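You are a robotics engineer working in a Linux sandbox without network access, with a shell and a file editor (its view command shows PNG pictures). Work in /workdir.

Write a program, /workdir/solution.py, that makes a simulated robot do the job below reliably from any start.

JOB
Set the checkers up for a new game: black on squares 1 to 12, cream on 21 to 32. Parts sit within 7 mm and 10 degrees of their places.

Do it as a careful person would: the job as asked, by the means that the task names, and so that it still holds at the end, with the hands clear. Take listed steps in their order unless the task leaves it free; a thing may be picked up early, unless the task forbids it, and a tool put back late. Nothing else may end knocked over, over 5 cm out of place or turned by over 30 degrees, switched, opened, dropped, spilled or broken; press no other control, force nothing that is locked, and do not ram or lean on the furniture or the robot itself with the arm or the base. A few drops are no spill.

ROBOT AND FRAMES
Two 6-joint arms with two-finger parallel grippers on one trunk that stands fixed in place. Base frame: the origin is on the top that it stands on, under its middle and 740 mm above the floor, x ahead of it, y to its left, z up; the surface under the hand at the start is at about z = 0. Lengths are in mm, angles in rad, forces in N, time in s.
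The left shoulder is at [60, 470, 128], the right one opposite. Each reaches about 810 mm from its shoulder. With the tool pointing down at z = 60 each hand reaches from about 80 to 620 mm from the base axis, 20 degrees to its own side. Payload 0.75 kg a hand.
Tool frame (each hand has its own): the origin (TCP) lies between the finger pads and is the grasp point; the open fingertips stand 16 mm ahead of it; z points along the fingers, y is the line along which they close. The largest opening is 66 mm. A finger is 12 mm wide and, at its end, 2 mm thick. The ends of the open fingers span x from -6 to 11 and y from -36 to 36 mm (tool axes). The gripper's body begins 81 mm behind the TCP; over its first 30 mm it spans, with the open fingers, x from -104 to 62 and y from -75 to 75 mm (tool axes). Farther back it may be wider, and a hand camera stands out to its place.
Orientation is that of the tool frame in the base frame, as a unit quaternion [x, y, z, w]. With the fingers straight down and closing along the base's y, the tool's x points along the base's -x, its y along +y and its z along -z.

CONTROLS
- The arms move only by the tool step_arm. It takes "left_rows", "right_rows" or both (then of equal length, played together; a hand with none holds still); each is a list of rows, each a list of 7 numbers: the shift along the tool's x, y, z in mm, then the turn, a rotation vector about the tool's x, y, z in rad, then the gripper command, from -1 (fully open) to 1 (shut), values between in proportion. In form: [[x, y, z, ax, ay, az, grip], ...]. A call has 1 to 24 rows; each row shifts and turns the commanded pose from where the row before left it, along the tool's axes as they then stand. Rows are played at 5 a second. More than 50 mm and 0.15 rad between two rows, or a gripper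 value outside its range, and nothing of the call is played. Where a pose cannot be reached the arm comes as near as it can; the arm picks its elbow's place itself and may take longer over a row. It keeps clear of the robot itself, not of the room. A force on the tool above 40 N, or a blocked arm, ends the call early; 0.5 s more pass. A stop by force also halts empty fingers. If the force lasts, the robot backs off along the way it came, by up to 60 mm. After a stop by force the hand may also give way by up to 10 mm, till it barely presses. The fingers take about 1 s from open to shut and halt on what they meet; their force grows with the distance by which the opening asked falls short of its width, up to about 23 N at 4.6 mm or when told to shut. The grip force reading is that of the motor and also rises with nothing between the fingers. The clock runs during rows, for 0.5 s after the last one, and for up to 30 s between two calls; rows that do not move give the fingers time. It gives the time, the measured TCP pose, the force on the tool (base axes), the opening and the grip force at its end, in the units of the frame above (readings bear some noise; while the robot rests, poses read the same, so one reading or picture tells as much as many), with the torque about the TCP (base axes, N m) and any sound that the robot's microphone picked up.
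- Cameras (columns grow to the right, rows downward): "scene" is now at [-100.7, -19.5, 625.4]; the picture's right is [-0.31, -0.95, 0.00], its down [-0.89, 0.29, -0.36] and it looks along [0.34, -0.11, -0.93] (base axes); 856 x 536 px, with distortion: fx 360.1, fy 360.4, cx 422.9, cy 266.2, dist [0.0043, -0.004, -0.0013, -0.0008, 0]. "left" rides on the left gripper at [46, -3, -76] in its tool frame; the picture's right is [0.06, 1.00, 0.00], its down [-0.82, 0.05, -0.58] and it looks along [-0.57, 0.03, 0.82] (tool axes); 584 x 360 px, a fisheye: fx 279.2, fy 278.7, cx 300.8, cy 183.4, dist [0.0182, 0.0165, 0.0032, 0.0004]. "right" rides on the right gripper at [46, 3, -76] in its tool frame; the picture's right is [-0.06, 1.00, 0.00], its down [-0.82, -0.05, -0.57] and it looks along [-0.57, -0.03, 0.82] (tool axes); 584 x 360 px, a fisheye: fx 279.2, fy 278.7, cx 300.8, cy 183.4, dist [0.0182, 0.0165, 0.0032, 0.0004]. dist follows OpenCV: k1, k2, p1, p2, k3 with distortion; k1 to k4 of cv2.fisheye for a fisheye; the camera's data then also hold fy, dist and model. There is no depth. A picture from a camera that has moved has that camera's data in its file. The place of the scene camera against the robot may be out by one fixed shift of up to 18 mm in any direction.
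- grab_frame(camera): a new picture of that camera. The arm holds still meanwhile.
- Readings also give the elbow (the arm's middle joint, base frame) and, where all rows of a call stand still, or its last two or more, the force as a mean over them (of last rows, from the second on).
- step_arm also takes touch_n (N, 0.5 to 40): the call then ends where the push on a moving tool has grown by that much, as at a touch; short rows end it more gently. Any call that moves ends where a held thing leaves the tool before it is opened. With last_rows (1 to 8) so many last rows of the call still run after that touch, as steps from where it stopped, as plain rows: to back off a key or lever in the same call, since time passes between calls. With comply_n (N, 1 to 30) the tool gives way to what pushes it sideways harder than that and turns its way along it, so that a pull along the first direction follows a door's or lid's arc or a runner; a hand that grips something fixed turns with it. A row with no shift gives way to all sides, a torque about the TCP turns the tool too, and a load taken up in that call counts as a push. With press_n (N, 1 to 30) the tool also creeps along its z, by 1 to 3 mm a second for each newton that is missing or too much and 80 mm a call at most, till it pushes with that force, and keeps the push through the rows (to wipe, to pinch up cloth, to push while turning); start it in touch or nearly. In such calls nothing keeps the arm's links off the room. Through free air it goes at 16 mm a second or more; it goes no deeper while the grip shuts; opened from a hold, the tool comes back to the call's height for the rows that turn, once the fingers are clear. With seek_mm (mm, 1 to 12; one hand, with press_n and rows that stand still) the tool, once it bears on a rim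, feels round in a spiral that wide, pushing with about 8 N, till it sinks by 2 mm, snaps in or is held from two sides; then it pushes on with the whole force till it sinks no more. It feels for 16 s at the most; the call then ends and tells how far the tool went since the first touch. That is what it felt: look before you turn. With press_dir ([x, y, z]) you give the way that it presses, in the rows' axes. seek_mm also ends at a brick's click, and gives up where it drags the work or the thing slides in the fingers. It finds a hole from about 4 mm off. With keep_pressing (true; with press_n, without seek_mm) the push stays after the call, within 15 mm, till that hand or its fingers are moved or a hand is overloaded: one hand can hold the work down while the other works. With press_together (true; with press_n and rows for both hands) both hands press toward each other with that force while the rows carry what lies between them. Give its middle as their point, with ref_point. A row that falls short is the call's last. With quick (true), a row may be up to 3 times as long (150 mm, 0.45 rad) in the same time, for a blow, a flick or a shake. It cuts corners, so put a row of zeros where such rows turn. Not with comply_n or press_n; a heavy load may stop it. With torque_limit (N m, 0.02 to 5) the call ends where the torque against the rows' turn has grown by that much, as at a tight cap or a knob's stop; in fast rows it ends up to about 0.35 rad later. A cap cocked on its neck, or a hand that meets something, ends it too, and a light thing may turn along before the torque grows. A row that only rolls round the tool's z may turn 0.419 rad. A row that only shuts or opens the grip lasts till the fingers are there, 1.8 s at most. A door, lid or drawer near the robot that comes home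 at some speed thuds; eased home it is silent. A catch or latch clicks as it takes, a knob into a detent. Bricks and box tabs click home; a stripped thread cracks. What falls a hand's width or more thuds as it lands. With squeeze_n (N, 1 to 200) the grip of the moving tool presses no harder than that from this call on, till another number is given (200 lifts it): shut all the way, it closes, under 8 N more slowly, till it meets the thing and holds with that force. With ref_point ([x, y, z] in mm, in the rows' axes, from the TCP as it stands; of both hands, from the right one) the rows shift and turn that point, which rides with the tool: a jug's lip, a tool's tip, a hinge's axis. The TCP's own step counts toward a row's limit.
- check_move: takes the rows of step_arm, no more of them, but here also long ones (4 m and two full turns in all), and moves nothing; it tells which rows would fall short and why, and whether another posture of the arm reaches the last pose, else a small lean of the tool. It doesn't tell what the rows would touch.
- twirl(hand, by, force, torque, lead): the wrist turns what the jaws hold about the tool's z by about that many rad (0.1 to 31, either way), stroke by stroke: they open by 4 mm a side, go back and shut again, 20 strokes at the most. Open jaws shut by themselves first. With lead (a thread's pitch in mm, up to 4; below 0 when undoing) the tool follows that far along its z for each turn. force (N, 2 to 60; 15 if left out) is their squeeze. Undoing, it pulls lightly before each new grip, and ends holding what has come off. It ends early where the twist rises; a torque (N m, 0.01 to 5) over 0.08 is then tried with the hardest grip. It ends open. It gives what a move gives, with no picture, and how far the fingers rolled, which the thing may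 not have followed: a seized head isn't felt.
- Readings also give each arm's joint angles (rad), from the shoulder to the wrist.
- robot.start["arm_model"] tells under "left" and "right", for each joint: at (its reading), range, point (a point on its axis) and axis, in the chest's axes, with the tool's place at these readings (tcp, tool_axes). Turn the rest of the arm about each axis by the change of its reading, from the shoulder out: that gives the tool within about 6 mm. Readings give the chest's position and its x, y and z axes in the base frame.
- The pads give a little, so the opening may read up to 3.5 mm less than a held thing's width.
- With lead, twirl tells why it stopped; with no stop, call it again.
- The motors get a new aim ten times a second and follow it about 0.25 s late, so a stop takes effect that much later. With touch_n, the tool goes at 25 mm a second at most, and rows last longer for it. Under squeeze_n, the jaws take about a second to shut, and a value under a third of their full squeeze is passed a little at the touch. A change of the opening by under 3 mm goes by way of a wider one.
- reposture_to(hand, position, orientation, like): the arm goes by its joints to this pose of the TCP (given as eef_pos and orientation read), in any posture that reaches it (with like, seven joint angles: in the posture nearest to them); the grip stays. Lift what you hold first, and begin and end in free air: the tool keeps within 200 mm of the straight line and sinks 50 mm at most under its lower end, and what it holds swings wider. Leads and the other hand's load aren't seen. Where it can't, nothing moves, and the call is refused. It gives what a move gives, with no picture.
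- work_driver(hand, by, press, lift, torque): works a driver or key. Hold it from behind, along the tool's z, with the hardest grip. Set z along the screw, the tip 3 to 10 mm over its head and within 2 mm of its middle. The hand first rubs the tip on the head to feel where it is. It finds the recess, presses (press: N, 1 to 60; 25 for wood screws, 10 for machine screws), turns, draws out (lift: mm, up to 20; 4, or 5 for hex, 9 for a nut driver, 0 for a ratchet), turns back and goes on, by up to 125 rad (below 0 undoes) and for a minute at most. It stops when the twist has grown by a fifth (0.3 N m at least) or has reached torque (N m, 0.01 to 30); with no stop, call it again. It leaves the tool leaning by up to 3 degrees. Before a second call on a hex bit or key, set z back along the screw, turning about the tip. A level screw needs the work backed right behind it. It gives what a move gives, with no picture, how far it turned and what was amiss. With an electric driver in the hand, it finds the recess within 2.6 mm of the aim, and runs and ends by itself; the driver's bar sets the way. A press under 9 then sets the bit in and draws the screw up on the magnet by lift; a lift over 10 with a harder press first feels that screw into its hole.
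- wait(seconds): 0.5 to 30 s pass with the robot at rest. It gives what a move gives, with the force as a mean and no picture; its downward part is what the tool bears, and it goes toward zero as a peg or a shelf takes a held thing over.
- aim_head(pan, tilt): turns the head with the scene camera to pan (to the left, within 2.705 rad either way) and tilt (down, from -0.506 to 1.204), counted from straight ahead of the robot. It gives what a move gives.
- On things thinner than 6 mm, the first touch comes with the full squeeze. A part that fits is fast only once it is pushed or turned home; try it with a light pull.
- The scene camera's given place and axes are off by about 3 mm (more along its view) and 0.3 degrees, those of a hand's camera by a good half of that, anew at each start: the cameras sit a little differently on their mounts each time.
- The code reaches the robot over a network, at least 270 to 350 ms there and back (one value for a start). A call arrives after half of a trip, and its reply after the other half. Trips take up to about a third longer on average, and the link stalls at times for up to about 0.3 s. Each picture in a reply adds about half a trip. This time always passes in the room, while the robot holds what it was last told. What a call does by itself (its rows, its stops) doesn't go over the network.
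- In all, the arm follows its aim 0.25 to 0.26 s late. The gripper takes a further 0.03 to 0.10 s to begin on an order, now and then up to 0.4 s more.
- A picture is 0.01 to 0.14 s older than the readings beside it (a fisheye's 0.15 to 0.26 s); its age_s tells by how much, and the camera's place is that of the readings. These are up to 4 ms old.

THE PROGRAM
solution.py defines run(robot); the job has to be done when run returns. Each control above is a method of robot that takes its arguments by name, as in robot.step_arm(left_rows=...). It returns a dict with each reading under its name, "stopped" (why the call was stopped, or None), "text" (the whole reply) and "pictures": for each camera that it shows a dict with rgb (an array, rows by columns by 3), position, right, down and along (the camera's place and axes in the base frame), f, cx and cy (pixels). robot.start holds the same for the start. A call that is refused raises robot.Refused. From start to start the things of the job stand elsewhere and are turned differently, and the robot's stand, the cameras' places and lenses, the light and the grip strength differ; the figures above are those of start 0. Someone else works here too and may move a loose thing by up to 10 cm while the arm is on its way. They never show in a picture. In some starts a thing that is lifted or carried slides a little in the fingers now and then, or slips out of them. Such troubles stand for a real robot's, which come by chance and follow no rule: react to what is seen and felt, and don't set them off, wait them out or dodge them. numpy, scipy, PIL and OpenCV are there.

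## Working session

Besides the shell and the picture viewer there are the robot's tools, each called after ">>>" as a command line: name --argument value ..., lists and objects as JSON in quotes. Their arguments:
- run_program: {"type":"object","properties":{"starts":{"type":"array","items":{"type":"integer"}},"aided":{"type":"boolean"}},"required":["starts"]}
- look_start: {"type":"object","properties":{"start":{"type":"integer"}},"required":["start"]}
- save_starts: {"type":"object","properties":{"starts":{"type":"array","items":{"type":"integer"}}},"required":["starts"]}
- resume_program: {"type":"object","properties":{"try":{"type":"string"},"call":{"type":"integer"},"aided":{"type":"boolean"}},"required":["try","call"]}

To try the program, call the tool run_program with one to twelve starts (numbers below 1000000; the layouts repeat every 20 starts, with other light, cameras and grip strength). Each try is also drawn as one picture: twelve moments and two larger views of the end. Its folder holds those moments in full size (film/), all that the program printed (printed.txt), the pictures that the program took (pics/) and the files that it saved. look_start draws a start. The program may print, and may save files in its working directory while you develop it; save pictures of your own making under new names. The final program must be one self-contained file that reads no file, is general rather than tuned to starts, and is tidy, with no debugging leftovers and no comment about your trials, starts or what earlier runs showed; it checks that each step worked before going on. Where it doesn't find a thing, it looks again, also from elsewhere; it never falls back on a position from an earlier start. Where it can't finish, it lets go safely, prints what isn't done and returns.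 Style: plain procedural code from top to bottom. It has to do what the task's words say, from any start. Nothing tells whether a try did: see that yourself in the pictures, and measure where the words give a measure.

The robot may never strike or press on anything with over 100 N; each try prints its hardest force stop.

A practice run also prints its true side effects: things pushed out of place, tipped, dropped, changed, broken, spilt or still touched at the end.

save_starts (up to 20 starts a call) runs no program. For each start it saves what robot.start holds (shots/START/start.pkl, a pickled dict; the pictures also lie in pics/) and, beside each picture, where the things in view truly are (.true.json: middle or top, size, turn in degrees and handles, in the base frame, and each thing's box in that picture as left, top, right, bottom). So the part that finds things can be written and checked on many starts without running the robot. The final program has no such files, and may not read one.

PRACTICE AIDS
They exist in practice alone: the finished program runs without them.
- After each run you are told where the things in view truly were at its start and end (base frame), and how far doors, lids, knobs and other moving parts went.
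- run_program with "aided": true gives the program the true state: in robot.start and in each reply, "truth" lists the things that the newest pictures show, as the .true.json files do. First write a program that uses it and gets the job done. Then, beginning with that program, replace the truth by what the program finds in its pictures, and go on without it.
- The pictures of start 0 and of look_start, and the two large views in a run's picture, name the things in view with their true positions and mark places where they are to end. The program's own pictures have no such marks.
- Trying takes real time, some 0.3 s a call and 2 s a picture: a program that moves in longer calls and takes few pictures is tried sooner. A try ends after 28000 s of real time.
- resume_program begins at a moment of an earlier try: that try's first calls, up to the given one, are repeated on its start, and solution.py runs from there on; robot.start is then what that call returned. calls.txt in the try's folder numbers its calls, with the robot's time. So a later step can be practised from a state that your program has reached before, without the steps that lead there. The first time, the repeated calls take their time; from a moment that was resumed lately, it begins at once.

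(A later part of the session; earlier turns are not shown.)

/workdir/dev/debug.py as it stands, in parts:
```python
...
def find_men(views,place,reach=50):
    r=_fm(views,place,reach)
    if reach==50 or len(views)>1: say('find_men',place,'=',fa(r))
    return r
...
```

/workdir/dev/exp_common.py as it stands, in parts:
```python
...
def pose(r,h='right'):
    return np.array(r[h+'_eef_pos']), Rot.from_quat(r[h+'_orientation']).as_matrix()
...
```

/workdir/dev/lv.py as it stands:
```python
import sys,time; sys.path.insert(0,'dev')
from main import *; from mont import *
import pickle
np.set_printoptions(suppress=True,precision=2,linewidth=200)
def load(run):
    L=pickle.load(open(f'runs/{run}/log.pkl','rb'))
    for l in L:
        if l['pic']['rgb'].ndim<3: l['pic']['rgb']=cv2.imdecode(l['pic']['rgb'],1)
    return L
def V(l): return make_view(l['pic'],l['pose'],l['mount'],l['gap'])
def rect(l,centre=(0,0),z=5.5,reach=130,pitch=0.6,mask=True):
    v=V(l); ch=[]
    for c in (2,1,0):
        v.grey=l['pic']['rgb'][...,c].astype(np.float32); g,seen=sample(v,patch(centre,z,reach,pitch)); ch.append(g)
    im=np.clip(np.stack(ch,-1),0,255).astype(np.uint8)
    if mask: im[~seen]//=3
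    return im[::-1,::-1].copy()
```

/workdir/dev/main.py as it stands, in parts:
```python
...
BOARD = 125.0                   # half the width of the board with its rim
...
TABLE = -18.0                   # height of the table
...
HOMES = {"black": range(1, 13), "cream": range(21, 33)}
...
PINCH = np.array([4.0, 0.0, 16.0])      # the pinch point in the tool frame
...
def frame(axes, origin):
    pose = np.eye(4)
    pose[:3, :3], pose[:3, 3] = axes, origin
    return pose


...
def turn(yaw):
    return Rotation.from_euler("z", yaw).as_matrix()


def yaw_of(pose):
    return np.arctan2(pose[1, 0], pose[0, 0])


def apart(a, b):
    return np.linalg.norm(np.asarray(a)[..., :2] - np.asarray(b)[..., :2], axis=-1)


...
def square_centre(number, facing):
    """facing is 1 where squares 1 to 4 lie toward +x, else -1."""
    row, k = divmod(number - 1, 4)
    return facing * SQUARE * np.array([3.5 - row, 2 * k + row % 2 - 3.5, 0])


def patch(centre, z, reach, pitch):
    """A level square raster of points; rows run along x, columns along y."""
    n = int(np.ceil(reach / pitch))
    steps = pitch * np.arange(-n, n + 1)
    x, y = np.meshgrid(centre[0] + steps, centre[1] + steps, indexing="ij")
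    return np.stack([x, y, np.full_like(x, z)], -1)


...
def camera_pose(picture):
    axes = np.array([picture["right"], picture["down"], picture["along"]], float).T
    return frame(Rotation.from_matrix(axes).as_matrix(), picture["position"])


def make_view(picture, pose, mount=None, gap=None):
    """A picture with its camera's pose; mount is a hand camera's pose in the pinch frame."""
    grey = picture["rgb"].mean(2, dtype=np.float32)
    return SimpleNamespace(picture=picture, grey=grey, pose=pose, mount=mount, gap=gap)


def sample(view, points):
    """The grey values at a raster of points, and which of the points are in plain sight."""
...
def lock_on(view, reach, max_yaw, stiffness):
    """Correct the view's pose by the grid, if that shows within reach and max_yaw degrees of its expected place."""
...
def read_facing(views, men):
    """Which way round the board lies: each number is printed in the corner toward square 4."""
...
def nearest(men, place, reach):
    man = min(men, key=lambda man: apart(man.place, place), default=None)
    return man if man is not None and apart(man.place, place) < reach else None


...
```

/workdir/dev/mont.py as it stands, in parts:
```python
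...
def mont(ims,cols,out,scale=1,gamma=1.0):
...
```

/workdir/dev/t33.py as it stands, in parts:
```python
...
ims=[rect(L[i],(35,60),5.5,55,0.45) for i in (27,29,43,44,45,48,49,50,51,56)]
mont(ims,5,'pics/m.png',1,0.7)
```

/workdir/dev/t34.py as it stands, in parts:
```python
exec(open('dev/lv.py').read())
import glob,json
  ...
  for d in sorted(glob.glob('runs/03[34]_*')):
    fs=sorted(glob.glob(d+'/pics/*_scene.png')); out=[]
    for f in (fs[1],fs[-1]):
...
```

>>> run_program --starts '[200,201,202,203,204,205,206,207,208,209]'

```text
start 200: the program ran to its end; ended at 494 s after 364 calls; force stops 0; side effects: none; picture: runs/037_start200/film.png
truly, at the start (base frame, mm): checker middle [351.0, -262.0, 21.0], turned 4.0 degrees; checker middle [351.0, -206.0, 21.0], turned -68.0 degrees; checker middle [351.0, -151.0, 21.0], turned -33.0 degrees; checker middle [351.0, -95.0, 21.0], turned -170.0 degrees; checker middle [323.0, -179.0, 21.0], turned -28.0 degrees; checker middle [323.0, -123.0, 21.0], turned 18.0 degrees; checker middle [324.0, -68.0, 21.0], turned 91.0 degrees; checker middle [156.0, -234.0, 21.0], turned 104.0 degrees; checker middle [157.0, -179.0, 21.0], turned -132.0 degrees; checker middle [158.0, -123.0, 21.0], turned -86.0 degrees; checker middle [158.0, -68.0, 21.0], turned -5.0 degrees; checker middle [184.0, -262.0, 21.0], turned -61.0 degrees; checker middle [184.0, -151.0, 21.0], turned -107.0 degrees; checker middle [212.0, -179.0, 21.0], turned -17.0 degrees; checker middle [214.0, -68.0, 21.0], turned -79.0 degrees; checker middle [270.0, -234.0, 21.0], turned -128.0 degrees
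truly, at the end (base frame, mm): checker middle [349.0, -264.0, 21.0], turned 4.0 degrees; checker middle [349.0, -209.0, 21.0], turned -68.0 degrees; checker middle [351.0, -153.0, 21.0], turned -33.0 degrees; checker middle [351.0, -98.0, 21.0], turned -171.0 degrees; checker middle [322.0, -181.0, 21.0], turned -28.0 degrees; checker middle [323.0, -125.0, 21.0], turned 17.0 degrees; checker middle [324.0, -70.0, 21.0], turned 91.0 degrees; checker middle [155.0, -235.0, 21.0], turned 103.0 degrees; checker middle [156.0, -179.0, 21.0], turned -132.0 degrees; checker middle [157.0, -124.0, 21.0], turned -86.0 degrees; checker middle [158.0, -69.0, 21.0], turned -6.0 degrees; checker middle [182.0, -263.0, 21.0], turned -62.0 degrees; checker middle [183.0, -152.0, 21.0], turned -107.0 degrees; checker middle [211.0, -180.0, 21.0], turned -17.0 degrees; checker middle [214.0, -69.0, 21.0], turned -80.0 degrees; checker middle [293.0, -266.0, 21.0], turned -37.0 degrees
The checkers are set up.

start 201: the program ran to its end; ended at 471 s after 363 calls; force stops 0; side effects: none; picture: runs/037_start201/film.png
truly, at the start (base frame, mm): checker middle [351.0, -262.0, 21.0], turned 4.0 degrees; checker middle [351.0, -206.0, 21.0], turned -68.0 degrees; checker middle [352.0, -151.0, 21.0], turned -33.0 degrees; checker middle [351.0, -95.0, 21.0], turned -170.0 degrees; checker middle [323.0, -178.0, 21.0], turned -28.0 degrees; checker middle [323.0, -123.0, 21.0], turned 18.0 degrees; checker middle [324.0, -68.0, 21.0], turned 91.0 degrees; checker middle [156.0, -234.0, 21.0], turned 104.0 degrees; checker middle [157.0, -178.0, 21.0], turned -132.0 degrees; checker middle [158.0, -123.0, 21.0], turned -86.0 degrees; checker middle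 [158.0, -68.0, 21.0], turned -5.0 degrees; checker middle [184.0, -262.0, 21.0], turned -61.0 degrees; checker middle [184.0, -151.0, 21.0], turned -107.0 degrees; checker middle [212.0, -178.0, 21.0], turned -17.0 degrees; checker middle [214.0, -68.0, 21.0], turned -79.0 degrees; checker middle [270.0, -234.0, 21.0], turned -128.0 degrees
truly, at the end (base frame, mm): checker middle [350.0, -254.0, 21.0], turned 2.0 degrees; checker middle [352.0, -199.0, 21.0], turned -70.0 degrees; checker middle [354.0, -143.0, 21.0], turned -35.0 degrees; checker middle [356.0, -88.0, 21.0], turned -172.0 degrees; checker middle [325.0, -170.0, 21.0], turned -30.0 degrees; checker middle [327.0, -115.0, 21.0], turned 16.0 degrees; checker middle [330.0, -59.0, 21.0], turned 89.0 degrees; checker middle [156.0, -219.0, 21.0], turned 102.0 degrees; checker middle [159.0, -164.0, 21.0], turned -134.0 degrees; checker middle [162.0, -108.0, 21.0], turned -88.0 degrees; checker middle [164.0, -53.0, 21.0], turned -7.0 degrees; checker middle [182.0, -248.0, 21.0], turned -63.0 degrees; checker middle [187.0, -137.0, 21.0], turned -109.0 degrees; checker middle [214.0, -166.0, 21.0], turned -19.0 degrees; checker middle [220.0, -55.0, 21.0], turned -81.0 degrees; checker middle [293.0, -255.0, 21.0], turned -40.0 degrees
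The checkers are set up.

start 202: the program ran to its end; ended at 497 s after 367 calls; force stops 0; side effects: none; picture: runs/037_start202/film.png
truly, at the start (base frame, mm): checker middle [401.0, -262.0, 21.0], turned 4.0 degrees; checker middle [401.0, -206.0, 21.0], turned -68.0 degrees; checker middle [401.0, -151.0, 21.0], turned -33.0 degrees; checker middle [401.0, -96.0, 21.0], turned -170.0 degrees; checker middle [373.0, -179.0, 21.0], turned -28.0 degrees; checker middle [373.0, -123.0, 21.0], turned 18.0 degrees; checker middle [374.0, -68.0, 21.0], turned 91.0 degrees; checker middle [206.0, -234.0, 21.0], turned 104.0 degrees; checker middle [207.0, -179.0, 21.0], turned -132.0 degrees; checker middle [208.0, -123.0, 21.0], turned -86.0 degrees; checker middle [208.0, -68.0, 21.0], turned -5.0 degrees; checker middle [234.0, -262.0, 21.0], turned -61.0 degrees; checker middle [234.0, -151.0, 21.0], turned -107.0 degrees; checker middle [262.0, -179.0, 21.0], turned -17.0 degrees; checker middle [264.0, -68.0, 21.0], turned -79.0 degrees; checker middle [320.0, -234.0, 21.0], turned -128.0 degrees
truly, at the end (base frame, mm): checker middle [396.0, -267.0, 21.0], turned 3.0 degrees; checker middle [396.0, -212.0, 21.0], turned -69.0 degrees; checker middle [398.0, -156.0, 21.0], turned -34.0 degrees; checker middle [399.0, -101.0, 21.0], turned -171.0 degrees; checker middle [369.0, -184.0, 21.0], turned -29.0 degrees; checker middle [370.0, -128.0, 21.0], turned 17.0 degrees; checker middle [372.0, -73.0, 21.0], turned 90.0 degrees; checker middle [201.0, -236.0, 21.0], turned 103.0 degrees; checker middle [203.0, -181.0, 21.0], turned -133.0 degrees; checker middle [205.0, -125.0, 21.0], turned -87.0 degrees; checker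 middle [206.0, -70.0, 21.0], turned -6.0 degrees; checker middle [228.0, -264.0, 21.0], turned -62.0 degrees; checker middle [230.0, -154.0, 21.0], turned -108.0 degrees; checker middle [258.0, -182.0, 21.0], turned -18.0 degrees; checker middle [262.0, -71.0, 21.0], turned -80.0 degrees; checker middle [340.0, -268.0, 21.0], turned -39.0 degrees
The checkers are set up.

start 203: the program ran to its end; ended at 566 s after 409 calls; force stops 0; side effects: none; picture: runs/037_start203/film.png
truly, at the start (base frame, mm): checker middle [351.0, -262.0, 21.0], turned 4.0 degrees; checker middle [351.0, -206.0, 21.0], turned -68.0 degrees; checker middle [351.0, -151.0, 21.0], turned -33.0 degrees; checker middle [351.0, -95.0, 21.0], turned -170.0 degrees; checker middle [323.0, -179.0, 21.0], turned -28.0 degrees; checker middle [323.0, -123.0, 21.0], turned 18.0 degrees; checker middle [324.0, -68.0, 21.0], turned 91.0 degrees; checker middle [156.0, -234.0, 21.0], turned 104.0 degrees; checker middle [157.0, -179.0, 21.0], turned -132.0 degrees; checker middle [158.0, -123.0, 21.0], turned -86.0 degrees; checker middle [158.0, -68.0, 21.0], turned -5.0 degrees; checker middle [184.0, -262.0, 21.0], turned -61.0 degrees; checker middle [184.0, -151.0, 21.0], turned -107.0 degrees; checker middle [212.0, -179.0, 21.0], turned -17.0 degrees; checker middle [214.0, -68.0, 21.0], turned -79.0 degrees; checker middle [270.0, -234.0, 21.0], turned -128.0 degrees
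truly, at the end (base frame, mm): checker middle [352.0, -248.0, 21.0], turned 6.0 degrees; checker middle [350.0, -193.0, 21.0], turned -66.0 degrees; checker middle [349.0, -137.0, 21.0], turned -31.0 degrees; checker middle [347.0, -82.0, 21.0], turned -168.0 degrees; checker middle [322.0, -166.0, 21.0], turned -26.0 degrees; checker middle [320.0, -111.0, 21.0], turned 20.0 degrees; checker middle [318.0, -55.0, 21.0], turned 93.0 degrees; checker middle [157.0, -227.0, 21.0], turned 106.0 degrees; checker middle [156.0, -172.0, 21.0], turned -130.0 degrees; checker middle [155.0, -116.0, 21.0], turned -84.0 degrees; checker middle [153.0, -61.0, 21.0], turned -3.0 degrees; checker middle [185.0, -254.0, 21.0], turned -59.0 degrees; checker middle [181.0, -143.0, 21.0], turned -105.0 degrees; checker middle [211.0, -170.0, 21.0], turned -15.0 degrees; checker middle [209.0, -59.0, 21.0], turned -77.0 degrees; checker middle [297.0, -252.0, 21.0], turned -36.0 degrees
The checkers are set up.

start 204: the program ran to its end; ended at 549 s after 414 calls; force stops 0; side effects: none; picture: runs/037_start204/film.png
truly, at the start (base frame, mm): checker middle [351.0, -262.0, 21.0], turned 4.0 degrees; checker middle [351.0, -206.0, 21.0], turned -68.0 degrees; checker middle [351.0, -151.0, 21.0], turned -33.0 degrees; checker middle [351.0, -95.0, 21.0], turned -170.0 degrees; checker middle [323.0, -179.0, 21.0], turned -28.0 degrees; checker middle [323.0, -123.0, 21.0], turned 18.0 degrees; checker middle [324.0, -68.0, 21.0], turned 91.0 degrees; checker middle [156.0, -234.0, 21.0], turned 104.0 degrees; checker middle [157.0, -179.0, 21.0], turned -132.0 degrees; checker middle [158.0, -123.0, 21.0], turned -86.0 degrees; checker middle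 [158.0, -68.0, 21.0], turned -5.0 degrees; checker middle [184.0, -262.0, 21.0], turned -61.0 degrees; checker middle [184.0, -151.0, 21.0], turned -107.0 degrees; checker middle [212.0, -179.0, 21.0], turned -17.0 degrees; checker middle [214.0, -68.0, 21.0], turned -79.0 degrees; checker middle [270.0, -234.0, 21.0], turned -128.0 degrees
truly, at the end (base frame, mm): checker middle [348.0, -267.0, 21.0], turned 4.0 degrees; checker middle [348.0, -212.0, 21.0], turned -68.0 degrees; checker middle [349.0, -157.0, 21.0], turned -33.0 degrees; checker middle [349.0, -101.0, 21.0], turned -170.0 degrees; checker middle [321.0, -184.0, 21.0], turned -28.0 degrees; checker middle [321.0, -129.0, 21.0], turned 17.0 degrees; checker middle [322.0, -73.0, 21.0], turned 91.0 degrees; checker middle [153.0, -238.0, 21.0], turned 103.0 degrees; checker middle [155.0, -183.0, 21.0], turned -132.0 degrees; checker middle [155.0, -127.0, 21.0], turned -86.0 degrees; checker middle [156.0, -72.0, 21.0], turned -6.0 degrees; checker middle [180.0, -266.0, 21.0], turned -62.0 degrees; checker middle [181.0, -155.0, 21.0], turned -107.0 degrees; checker middle [210.0, -183.0, 21.0], turned -17.0 degrees; checker middle [212.0, -73.0, 21.0], turned -79.0 degrees; checker middle [291.0, -270.0, 21.0], turned -38.0 degrees
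The checkers are set up.

start 205: the program ran to its end; ended at 455 s after 358 calls; force stops 0; side effects: none; picture: runs/037_start205/film.png
truly, at the start (base frame, mm): checker middle [351.0, -262.0, 21.0], turned 4.0 degrees; checker middle [351.0, -206.0, 21.0], turned -68.0 degrees; checker middle [351.0, -151.0, 21.0], turned -33.0 degrees; checker middle [351.0, -95.0, 21.0], turned -170.0 degrees; checker middle [323.0, -179.0, 21.0], turned -28.0 degrees; checker middle [323.0, -123.0, 21.0], turned 18.0 degrees; checker middle [324.0, -68.0, 21.0], turned 91.0 degrees; checker middle [156.0, -234.0, 21.0], turned 104.0 degrees; checker middle [157.0, -179.0, 21.0], turned -132.0 degrees; checker middle [158.0, -123.0, 21.0], turned -86.0 degrees; checker middle [158.0, -68.0, 21.0], turned -5.0 degrees; checker middle [184.0, -262.0, 21.0], turned -61.0 degrees; checker middle [184.0, -151.0, 21.0], turned -107.0 degrees; checker middle [212.0, -179.0, 21.0], turned -17.0 degrees; checker middle [214.0, -68.0, 21.0], turned -79.0 degrees; checker middle [270.0, -234.0, 21.0], turned -128.0 degrees
truly, at the end (base frame, mm): checker middle [352.0, -256.0, 21.0], turned 4.0 degrees; checker middle [352.0, -201.0, 21.0], turned -68.0 degrees; checker middle [353.0, -145.0, 21.0], turned -33.0 degrees; checker middle [353.0, -90.0, 21.0], turned -170.0 degrees; checker middle [325.0, -173.0, 21.0], turned -28.0 degrees; checker middle [325.0, -118.0, 21.0], turned 18.0 degrees; checker middle [326.0, -62.0, 21.0], turned 91.0 degrees; checker middle [158.0, -228.0, 21.0], turned 104.0 degrees; checker middle [159.0, -172.0, 21.0], turned -132.0 degrees; checker middle [160.0, -117.0, 21.0], turned -86.0 degrees; checker middle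 [160.0, -62.0, 21.0], turned -6.0 degrees; checker middle [185.0, -256.0, 21.0], turned -61.0 degrees; checker middle [186.0, -145.0, 21.0], turned -107.0 degrees; checker middle [214.0, -173.0, 21.0], turned -17.0 degrees; checker middle [216.0, -62.0, 21.0], turned -79.0 degrees; checker middle [296.0, -258.0, 21.0], turned -38.0 degrees
The checkers are set up.

start 206: the program ran to its end; ended at 610 s after 450 calls; force stops 0; side effects: none; picture: runs/037_start206/film.png
truly, at the start (base frame, mm): checker middle [351.0, -262.0, 21.0], turned 4.0 degrees; checker middle [351.0, -206.0, 21.0], turned -68.0 degrees; checker middle [351.0, -151.0, 21.0], turned -33.0 degrees; checker middle [351.0, -95.0, 21.0], turned -170.0 degrees; checker middle [323.0, -179.0, 21.0], turned -28.0 degrees; checker middle [323.0, -123.0, 21.0], turned 18.0 degrees; checker middle [324.0, -68.0, 21.0], turned 91.0 degrees; checker middle [156.0, -234.0, 21.0], turned 104.0 degrees; checker middle [157.0, -179.0, 21.0], turned -132.0 degrees; checker middle [158.0, -123.0, 21.0], turned -86.0 degrees; checker middle [158.0, -68.0, 21.0], turned -5.0 degrees; checker middle [184.0, -262.0, 21.0], turned -61.0 degrees; checker middle [184.0, -151.0, 21.0], turned -107.0 degrees; checker middle [212.0, -179.0, 21.0], turned -17.0 degrees; checker middle [214.0, -68.0, 21.0], turned -79.0 degrees; checker middle [270.0, -234.0, 21.0], turned -128.0 degrees
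truly, at the end (base frame, mm): checker middle [343.0, -259.0, 21.0], turned 5.0 degrees; checker middle [342.0, -204.0, 21.0], turned -67.0 degrees; checker middle [343.0, -149.0, 21.0], turned -32.0 degrees; checker middle [342.0, -93.0, 21.0], turned -170.0 degrees; checker middle [315.0, -177.0, 21.0], turned -27.0 degrees; checker middle [314.0, -121.0, 21.0], turned 18.0 degrees; checker middle [314.0, -66.0, 21.0], turned 92.0 degrees; checker middle [148.0, -233.0, 21.0], turned 104.0 degrees; checker middle [149.0, -178.0, 21.0], turned -131.0 degrees; checker middle [149.0, -122.0, 21.0], turned -85.0 degrees; checker middle [148.0, -67.0, 21.0], turned -5.0 degrees; checker middle [176.0, -261.0, 21.0], turned -61.0 degrees; checker middle [175.0, -150.0, 21.0], turned -106.0 degrees; checker middle [204.0, -177.0, 21.0], turned -16.0 degrees; checker middle [205.0, -66.0, 21.0], turned -79.0 degrees; checker middle [288.0, -264.0, 21.0], turned -34.0 degrees
The checkers are set up.

start 207: the program ran to its end; ended at 507 s after 359 calls; force stops 0; side effects: none; picture: runs/037_start207/film.png
truly, at the start (base frame, mm): checker middle [351.0, -312.0, 21.0], turned 4.0 degrees; checker middle [351.0, -256.0, 21.0], turned -68.0 degrees; checker middle [352.0, -201.0, 21.0], turned -33.0 degrees; checker middle [351.0, -145.0, 21.0], turned -170.0 degrees; checker middle [323.0, -228.0, 21.0], turned -28.0 degrees; checker middle [323.0, -173.0, 21.0], turned 18.0 degrees; checker middle [324.0, -118.0, 21.0], turned 91.0 degrees; checker middle [156.0, -284.0, 21.0], turned 104.0 degrees; checker middle [157.0, -228.0, 21.0], turned -132.0 degrees; checker middle [158.0, -173.0, 21.0], turned -86.0 degrees; checker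 middle [158.0, -118.0, 21.0], turned -5.0 degrees; checker middle [184.0, -312.0, 21.0], turned -61.0 degrees; checker middle [184.0, -201.0, 21.0], turned -107.0 degrees; checker middle [212.0, -228.0, 21.0], turned -17.0 degrees; checker middle [214.0, -118.0, 21.0], turned -79.0 degrees; checker middle [270.0, -284.0, 21.0], turned -128.0 degrees
truly, at the end (base frame, mm): checker middle [352.0, -306.0, 21.0], turned 7.0 degrees; checker middle [350.0, -251.0, 21.0], turned -65.0 degrees; checker middle [348.0, -195.0, 21.0], turned -30.0 degrees; checker middle [345.0, -140.0, 21.0], turned -168.0 degrees; checker middle [321.0, -224.0, 21.0], turned -25.0 degrees; checker middle [319.0, -169.0, 21.0], turned 20.0 degrees; checker middle [317.0, -113.0, 21.0], turned 94.0 degrees; checker middle [156.0, -286.0, 21.0], turned 106.0 degrees; checker middle [155.0, -231.0, 21.0], turned -129.0 degrees; checker middle [153.0, -176.0, 21.0], turned -83.0 degrees; checker middle [151.0, -120.0, 21.0], turned -3.0 degrees; checker middle [185.0, -313.0, 21.0], turned -59.0 degrees; checker middle [180.0, -202.0, 21.0], turned -104.0 degrees; checker middle [210.0, -229.0, 21.0], turned -14.0 degrees; checker middle [207.0, -118.0, 21.0], turned -77.0 degrees; checker middle [297.0, -311.0, 21.0], turned -36.0 degrees
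The checkers are set up.

start 208: the program ran to its end; ended at 475 s after 362 calls; force stops 0; side effects: none; picture: runs/037_start208/film.png
truly, at the start (base frame, mm): checker middle [351.0, -262.0, 21.0], turned 4.0 degrees; checker middle [351.0, -206.0, 21.0], turned -68.0 degrees; checker middle [351.0, -151.0, 21.0], turned -33.0 degrees; checker middle [351.0, -95.0, 21.0], turned -170.0 degrees; checker middle [323.0, -179.0, 21.0], turned -28.0 degrees; checker middle [323.0, -123.0, 21.0], turned 18.0 degrees; checker middle [324.0, -68.0, 21.0], turned 91.0 degrees; checker middle [156.0, -234.0, 21.0], turned 104.0 degrees; checker middle [157.0, -179.0, 21.0], turned -132.0 degrees; checker middle [158.0, -123.0, 21.0], turned -86.0 degrees; checker middle [158.0, -68.0, 21.0], turned -5.0 degrees; checker middle [184.0, -262.0, 21.0], turned -61.0 degrees; checker middle [184.0, -151.0, 21.0], turned -107.0 degrees; checker middle [212.0, -179.0, 21.0], turned -17.0 degrees; checker middle [214.0, -68.0, 21.0], turned -79.0 degrees; checker middle [270.0, -234.0, 21.0], turned -128.0 degrees
truly, at the end (base frame, mm): checker middle [352.0, -273.0, 21.0], turned 2.0 degrees; checker middle [354.0, -218.0, 21.0], turned -70.0 degrees; checker middle [357.0, -162.0, 21.0], turned -35.0 degrees; checker middle [359.0, -107.0, 21.0], turned -173.0 degrees; checker middle [328.0, -189.0, 21.0], turned -30.0 degrees; checker middle [330.0, -133.0, 21.0], turned 15.0 degrees; checker middle [333.0, -78.0, 21.0], turned 89.0 degrees; checker middle [158.0, -237.0, 21.0], turned 101.0 degrees; checker middle [162.0, -181.0, 21.0], turned -134.0 degrees; checker middle [165.0, -126.0, 21.0], turned -88.0 degrees; checker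 middle [167.0, -71.0, 21.0], turned -8.0 degrees; checker middle [184.0, -265.0, 21.0], turned -64.0 degrees; checker middle [189.0, -155.0, 21.0], turned -109.0 degrees; checker middle [217.0, -184.0, 21.0], turned -19.0 degrees; checker middle [223.0, -73.0, 21.0], turned -82.0 degrees; checker middle [296.0, -273.0, 21.0], turned -40.0 degrees
The checkers are set up.

start 209: the program ran to its end; ended at 506 s after 358 calls; force stops 0; side effects: none; picture: runs/037_start209/film.png
truly, at the start (base frame, mm): checker middle [351.0, -262.0, 21.0], turned 4.0 degrees; checker middle [351.0, -206.0, 21.0], turned -68.0 degrees; checker middle [351.0, -151.0, 21.0], turned -33.0 degrees; checker middle [351.0, -95.0, 21.0], turned -170.0 degrees; checker middle [323.0, -179.0, 21.0], turned -28.0 degrees; checker middle [323.0, -123.0, 21.0], turned 18.0 degrees; checker middle [324.0, -68.0, 21.0], turned 91.0 degrees; checker middle [156.0, -234.0, 21.0], turned 104.0 degrees; checker middle [157.0, -179.0, 21.0], turned -132.0 degrees; checker middle [158.0, -123.0, 21.0], turned -86.0 degrees; checker middle [158.0, -68.0, 21.0], turned -5.0 degrees; checker middle [184.0, -262.0, 21.0], turned -61.0 degrees; checker middle [184.0, -151.0, 21.0], turned -107.0 degrees; checker middle [212.0, -179.0, 21.0], turned -17.0 degrees; checker middle [214.0, -68.0, 21.0], turned -79.0 degrees; checker middle [270.0, -234.0, 21.0], turned -128.0 degrees
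truly, at the end (base frame, mm): checker middle [350.0, -264.0, 21.0], turned 2.0 degrees; checker middle [352.0, -208.0, 21.0], turned -70.0 degrees; checker middle [354.0, -153.0, 21.0], turned -35.0 degrees; checker middle [356.0, -97.0, 21.0], turned -172.0 degrees; checker middle [325.0, -180.0, 21.0], turned -30.0 degrees; checker middle [327.0, -124.0, 21.0], turned 16.0 degrees; checker middle [329.0, -69.0, 21.0], turned 89.0 degrees; checker middle [156.0, -229.0, 21.0], turned 102.0 degrees; checker middle [159.0, -174.0, 21.0], turned -134.0 degrees; checker middle [162.0, -119.0, 21.0], turned -88.0 degrees; checker middle [163.0, -63.0, 21.0], turned -7.0 degrees; checker middle [183.0, -258.0, 21.0], turned -63.0 degrees; checker middle [186.0, -147.0, 21.0], turned -109.0 degrees; checker middle [214.0, -176.0, 21.0], turned -19.0 degrees; checker middle [219.0, -65.0, 21.0], turned -81.0 degrees; checker middle [295.0, -265.0, 21.0], turned -40.0 degrees
The checkers are set up.
```

```bash
cd /workdir; ls runs/037_start200 runs/037_start200/film; ls runs/037_start200/pics | tail -30; tail -30 runs/037_start200/calls.txt | cut -c1-200; cat runs/037_start200/pics/$(ls runs/037_start200/pics | grep json | tail -1); cat dev/mont.py
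```

```text
runs/037_start200:
calls.txt
film
film.png
pics
printed.txt
solution.py

runs/037_start200/film:
00_0s.png
01_21s.png
02_49s.png
03_80s.png
04_105s.png
05_133s.png
06_168s.png
07_211s.png
08_263s.png
09_344s.png
10_413s.png
11_494s.png
341_right.json
341_right.png
344_right.json
344_right.png
348_right.json
348_right.png
354_right.json
354_right.png
363_right.json
363_right.png
370_right.json
370_right.png
378_right.json
378_right.png
381_scene.json
381_scene.png
384_right.json
384_right.png
387_right.json
387_right.png
390_right.json
390_right.png
393_right.json
393_right.png
396_right.json
396_right.png
399_right.json
399_right.png
402_right.json
402_right.png
335 449.3 s step_arm
336 450.8 s step_arm
337 451.1 s grab_frame
338 453.2 s step_arm
339 456.0 s step_arm
340 456.3 s grab_frame
341 458.8 s check_move
342 462.1 s step_arm
343 462.5 s grab_frame
344 463.3 s check_move
345 465.3 s step_arm
346 465.7 s grab_frame
347 466.4 s check_move
348 468.0 s step_arm
349 468.4 s grab_frame
350 469.1 s check_move
351 470.8 s step_arm
352 471.1 s grab_frame
353 471.8 s check_move
354 473.6 s step_arm
355 474.0 s grab_frame
356 474.8 s check_move
357 476.4 s step_arm
358 476.7 s grab_frame
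359 477.4 s check_move
360 479.1 s step_arm
361 479.5 s grab_frame
362 489.8 s step_arm
363 491.1 s step_arm
364 494.1 s step_arm
{"position": [136.8, -220.9, 199.4], "right": [0.0642, 0.9974, -0.0304], "down": [0.8227, -0.0356, 0.5674], "along": [0.5649, -0.0615, -0.8229], "f": 279.2, "cx": 300.8, "cy": 183.4, "fy": 278.7, "dist": [0.0182, 0.0165, 0.0032, 0.0004], "model": "fisheye", "age_s": 0.25}import sys, cv2, numpy as np
def mont(ims,cols,out,scale=1,gamma=1.0):
    ims=[cv2.resize(i,None,fx=scale,fy=scale,interpolation=cv2.INTER_CUBIC) if scale!=1 else i for i in ims]
    h=max(i.shape[0] for i in ims); w=max(i.shape[1] for i in ims)
    rows=(len(ims)+cols-1)//cols
    M=np.zeros((rows*h,cols*w,3),np.uint8)
    for k,i in enumerate(ims):
        if i.ndim==2: i=cv2.cvtColor(i,cv2.COLOR_GRAY2BGR)
        if gamma!=1: i=(255*(i/255.)**gamma).astype(np.uint8)
        M[k//cols*h:k//cols*h+i.shape[0],k%cols*w:k%cols*w+i.shape[1]]=i
    cv2.imwrite(out,M)
```

View /workdir/runs/037_start206/film.png

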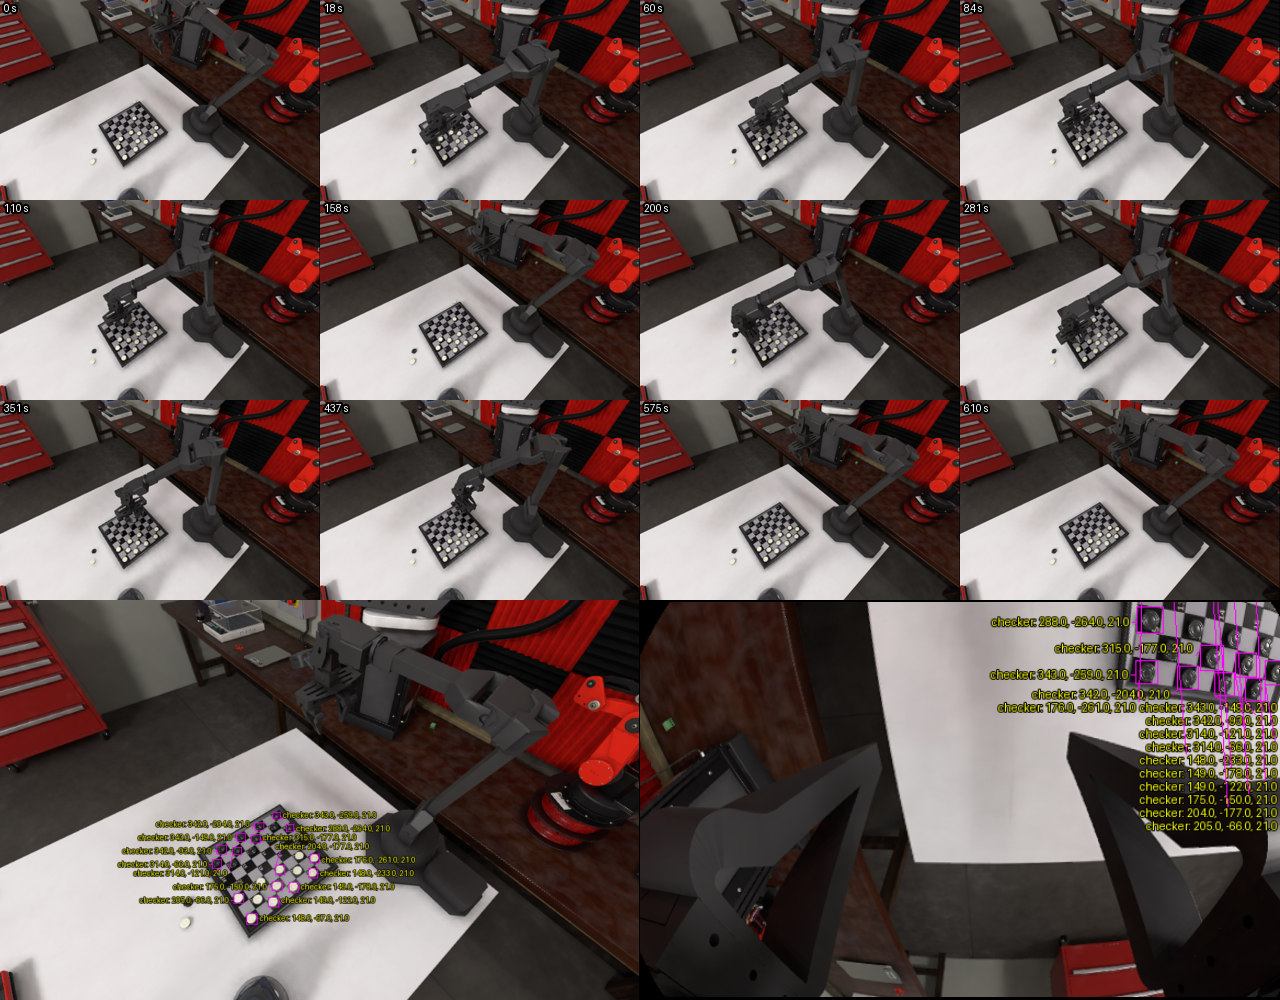

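```bash
cd /workdir; cat > dev/verify.py <<'E'
exec(open('dev/lv.py').read())
import glob,json,re
def loadpic(f):
    p=json.load(open(f[:-4]+'.json')); p['rgb']=cv2.imread(f)[...,::-1].copy(); return p
def board_of(f):
    p=loadpic(f); v=make_view(p,np.linalg.inv(frame(np.eye(3),[300,0,-TABLE]))@camera_pose(p))
    if not lock_on(v,450,90,2000): return None
    b=camera_pose(p)@np.linalg.inv(v.pose); return frame(turn(yaw_of(b)),[*b[:2,3],-TABLE])
def fusev(vs,z=5.5,reach=130,pitch=0.55):
    pts=patch((0,0),z,reach,pitch); acc=0; tot=1e-9
    for v in vs:
        ch=[]; keep=v.grey
        for c in (2,1,0):
            v.grey=v.picture['rgb'][...,c].astype(np.float32); g,seen=sample(v,pts); ch.append(g)
        v.grey=keep
        s=v.pose[:3,3]-pts; w=seen*(s[...,2]**2/(s**2).sum(-1))**16
        acc=acc+w[...,None]*np.stack(ch,-1); tot=tot+w
    return np.clip(acc/tot[...,None],0,255).astype(np.uint8)[::-1,::-1].copy()
ims=[]
for d in sorted(sum([glob.glob('runs/%s_*'%r) for r in sys.argv[1:]],[])):
    sc=sorted(glob.glob(d+'/pics/*_scene.png'),key=lambda f:int(f.split('/')[-1].split('_')[0]))
    n=int(sc[-1].split('/')[-1].split('_')[0]); B=board_of(sc[-1]); B0=board_of(sc[1])
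    fs=sorted([f for f in glob.glob(d+'/pics/*_right.png') if int(f.split('/')[-1].split('_')[0])>n],key=lambda f:int(f.split('/')[-1].split('_')[0]))[1:7]
    vs=[]
    for f in fs:
        p=loadpic(f)
        # nominal mount is good enough for masking the fingers
        R=Rotation.from_matrix(np.array([[-0.06,1,0],[-0.82,-0.05,-0.57],[-0.57,-0.03,0.82]]).T).as_matrix()
        v=make_view(p,np.linalg.inv(B)@camera_pose(p),frame(R,np.array([46,3,-76])-PINCH),66.)
        if lock_on(v,60,10,10): vs.append(v)
    men=find_men(vs,np.zeros(3),BOARD+5); facing=read_facing(vs,men)
    errs=[]; bad=[]
    for col in HOMES:
        for k in HOMES[col]:
            m=nearest(men,square_centre(k,facing),12)
            if m is None or m.colour!=col: bad.append(k)
            else: errs.append(apart(m.place,square_centre(k,facing)))
    print(d[5:],'views',len(vs),'men',len(men),'wrong',bad,'max %.1f rms %.1f'%(max(errs),np.sqrt(np.mean(np.square(errs)))),'min face %.2f'%min(m.face for m in men if m.colour=='black'),
          'board moved %.0f mm %.1f deg'%(apart(B[:3,3],B0[:3,3]),np.degrees(yaw_of(B)-yaw_of(B0))),'surveys',len(sc)-1)
    im=fusev(vs); cv2.putText(im,d.split('start')[1],(5,18),0,0.6,(0,255,255),2); ims.append(im)
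for i in range(0,len(ims),6): mont(ims[i:i+6],3,'pics/v%d.png'%(i//6),1,0.6)
E
python dev/verify.py 037
```

```text
037_start200 views 6 men 24 wrong [] max 3.2 rms 2.3 min face 0.25 board moved 2 mm -0.5 deg surveys 3
037_start201 views 6 men 24 wrong [] max 3.4 rms 2.3 min face 0.26 board moved 11 mm -2.2 deg surveys 3
037_start202 views 6 men 24 wrong [] max 3.6 rms 2.5 min face 0.22 board moved 6 mm -0.9 deg surveys 3
037_start203 views 6 men 24 wrong [] max 3.4 rms 2.4 min face 0.16 board moved 11 mm 1.9 deg surveys 4
037_start204 views 6 men 24 wrong [] max 3.5 rms 2.5 min face 0.17 board moved 6 mm -0.4 deg surveys 4
037_start205 views 6 men 24 wrong [] max 3.3 rms 2.3 min face 0.22 board moved 6 mm -0.1 deg surveys 3
037_start206 views 6 men 24 wrong [] max 3.7 rms 2.6 min face 0.25 board moved 9 mm 0.4 deg surveys 5
037_start207 views 6 men 24 wrong [] max 3.5 rms 2.4 min face 0.18 board moved 3 mm 2.4 deg surveys 3
037_start208 views 6 men 24 wrong [] max 3.4 rms 2.4 min face 0.17 board moved 9 mm -2.5 deg surveys 3
037_start209 views 6 men 24 wrong [] max 3.4 rms 2.3 min face 0.19 board moved 2 mm -1.9 deg surveys 3
```

View /workdir/pics/v0.png

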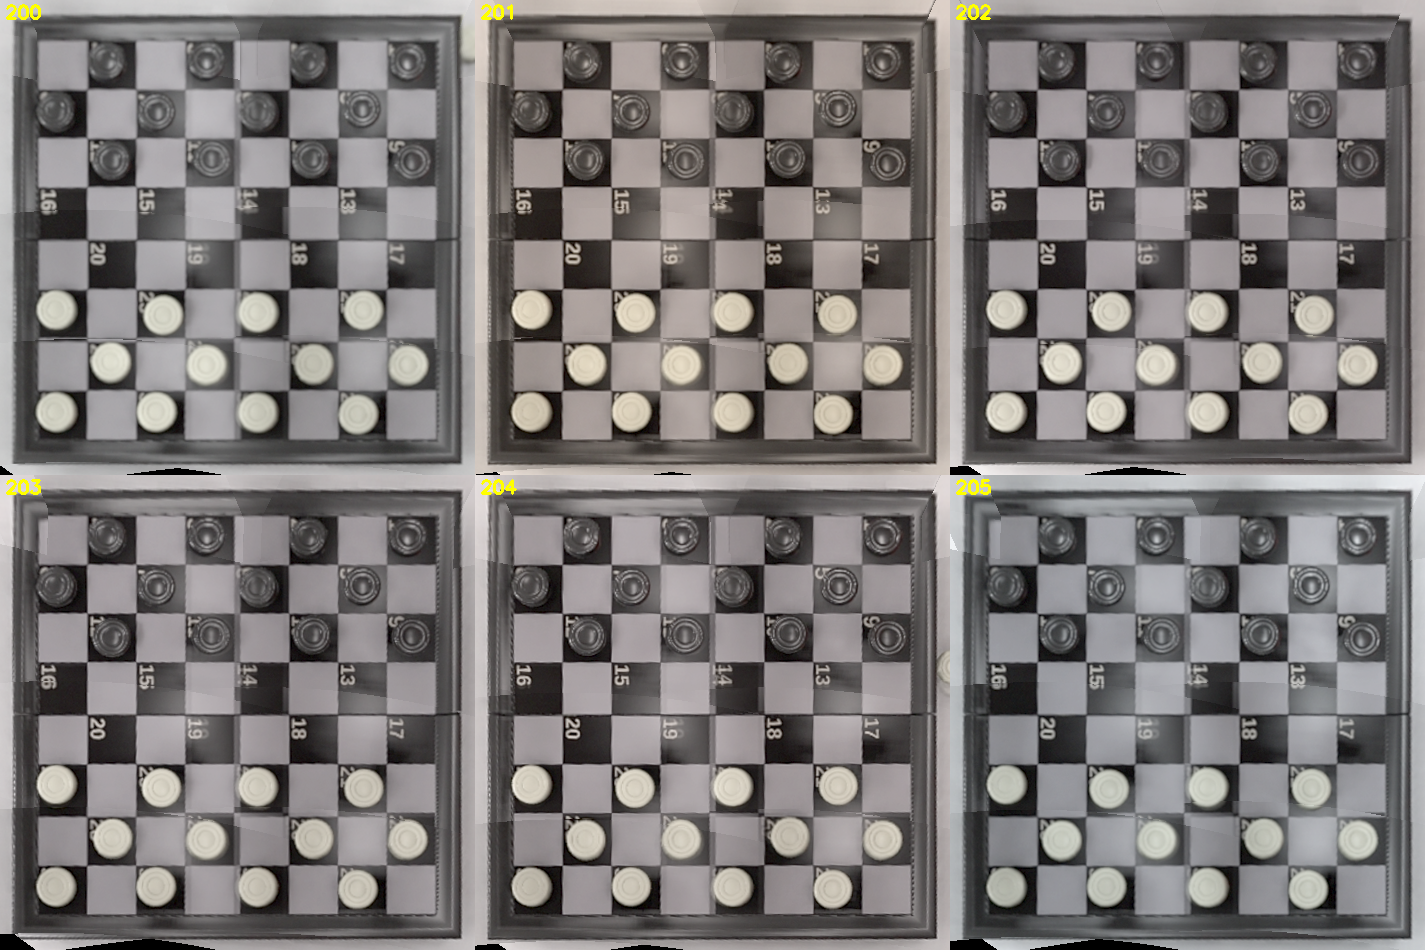

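```bash
cd /workdir; sed -e 's/^    im=fusev.*/    print([(k,(nearest(men,square_centre(k,facing),12).place-square_centre(k,facing))[:2].round(1).tolist()) for c in HOMES for k in HOMES[c]], facing, [v.pose[:3,3].round(0).tolist() for v in vs]); sys.exit()/' dev/verify.py > /tmp/v2.py; python /tmp/v2.py 037
```

```text
037_start200 views 6 men 24 wrong [] max 3.2 rms 2.3 min face 0.25 board moved 2 mm -0.5 deg surveys 3
[(1, [-0.8, 3.1]), (2, [-0.6, 1.8]), (3, [-0.4, 2.8]), (4, [-0.9, 1.7]), (5, [1.1, 0.4]), (6, [-0.3, 2.6]), (7, [-0.4, 2.1]), (8, [-0.3, 3.2]), (9, [-0.2, 0.7]), (10, [1.3, 1.0]), (11, [1.2, -0.3]), (12, [0.5, -0.9]), (21, [1.4, -0.0]), (22, [0.2, 2.7]), (23, [-1.3, -1.0]), (24, [1.7, 2.5]), (25, [-0.8, 3.1]), (26, [-0.2, -0.5]), (27, [-0.8, 3.0]), (28, [0.9, 0.2]), (29, [-0.4, 3.0]), (30, [0.8, 2.9]), (31, [1.2, 2.8]), (32, [1.1, 2.6])] 1 [[-117.0, 58.0, 187.0], [-50.0, 56.0, 181.0], [21.0, 56.0, 183.0], [23.0, -53.0, 180.0], [-46.0, -53.0, 183.0], [-115.0, -51.0, 185.0]]
```

```bash
cd /workdir; cat > /tmp/se.py <<'E'
import sys,glob,cv2; sys.path.insert(0,'dev')
from mont import *
ims=[]
for d in sys.argv[1:]:
    fs=sorted(glob.glob('runs/'+d+'/pics/*_scene.png'),key=lambda f:int(f.split('/')[-1].split('_')[0]))
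    for f in (fs[1],fs[-1]):
        im=cv2.imread(f)[130:400,200:640].copy(); cv2.putText(im,d+' '+f.split('/')[-1][:3],(5,18),0,0.5,(0,0,255),1); ims.append(im)
mont(ims,2,'pics/m.png',1.4)
E
python /tmp/se.py 037_start200 037_start204
```

```text
(no output)
```

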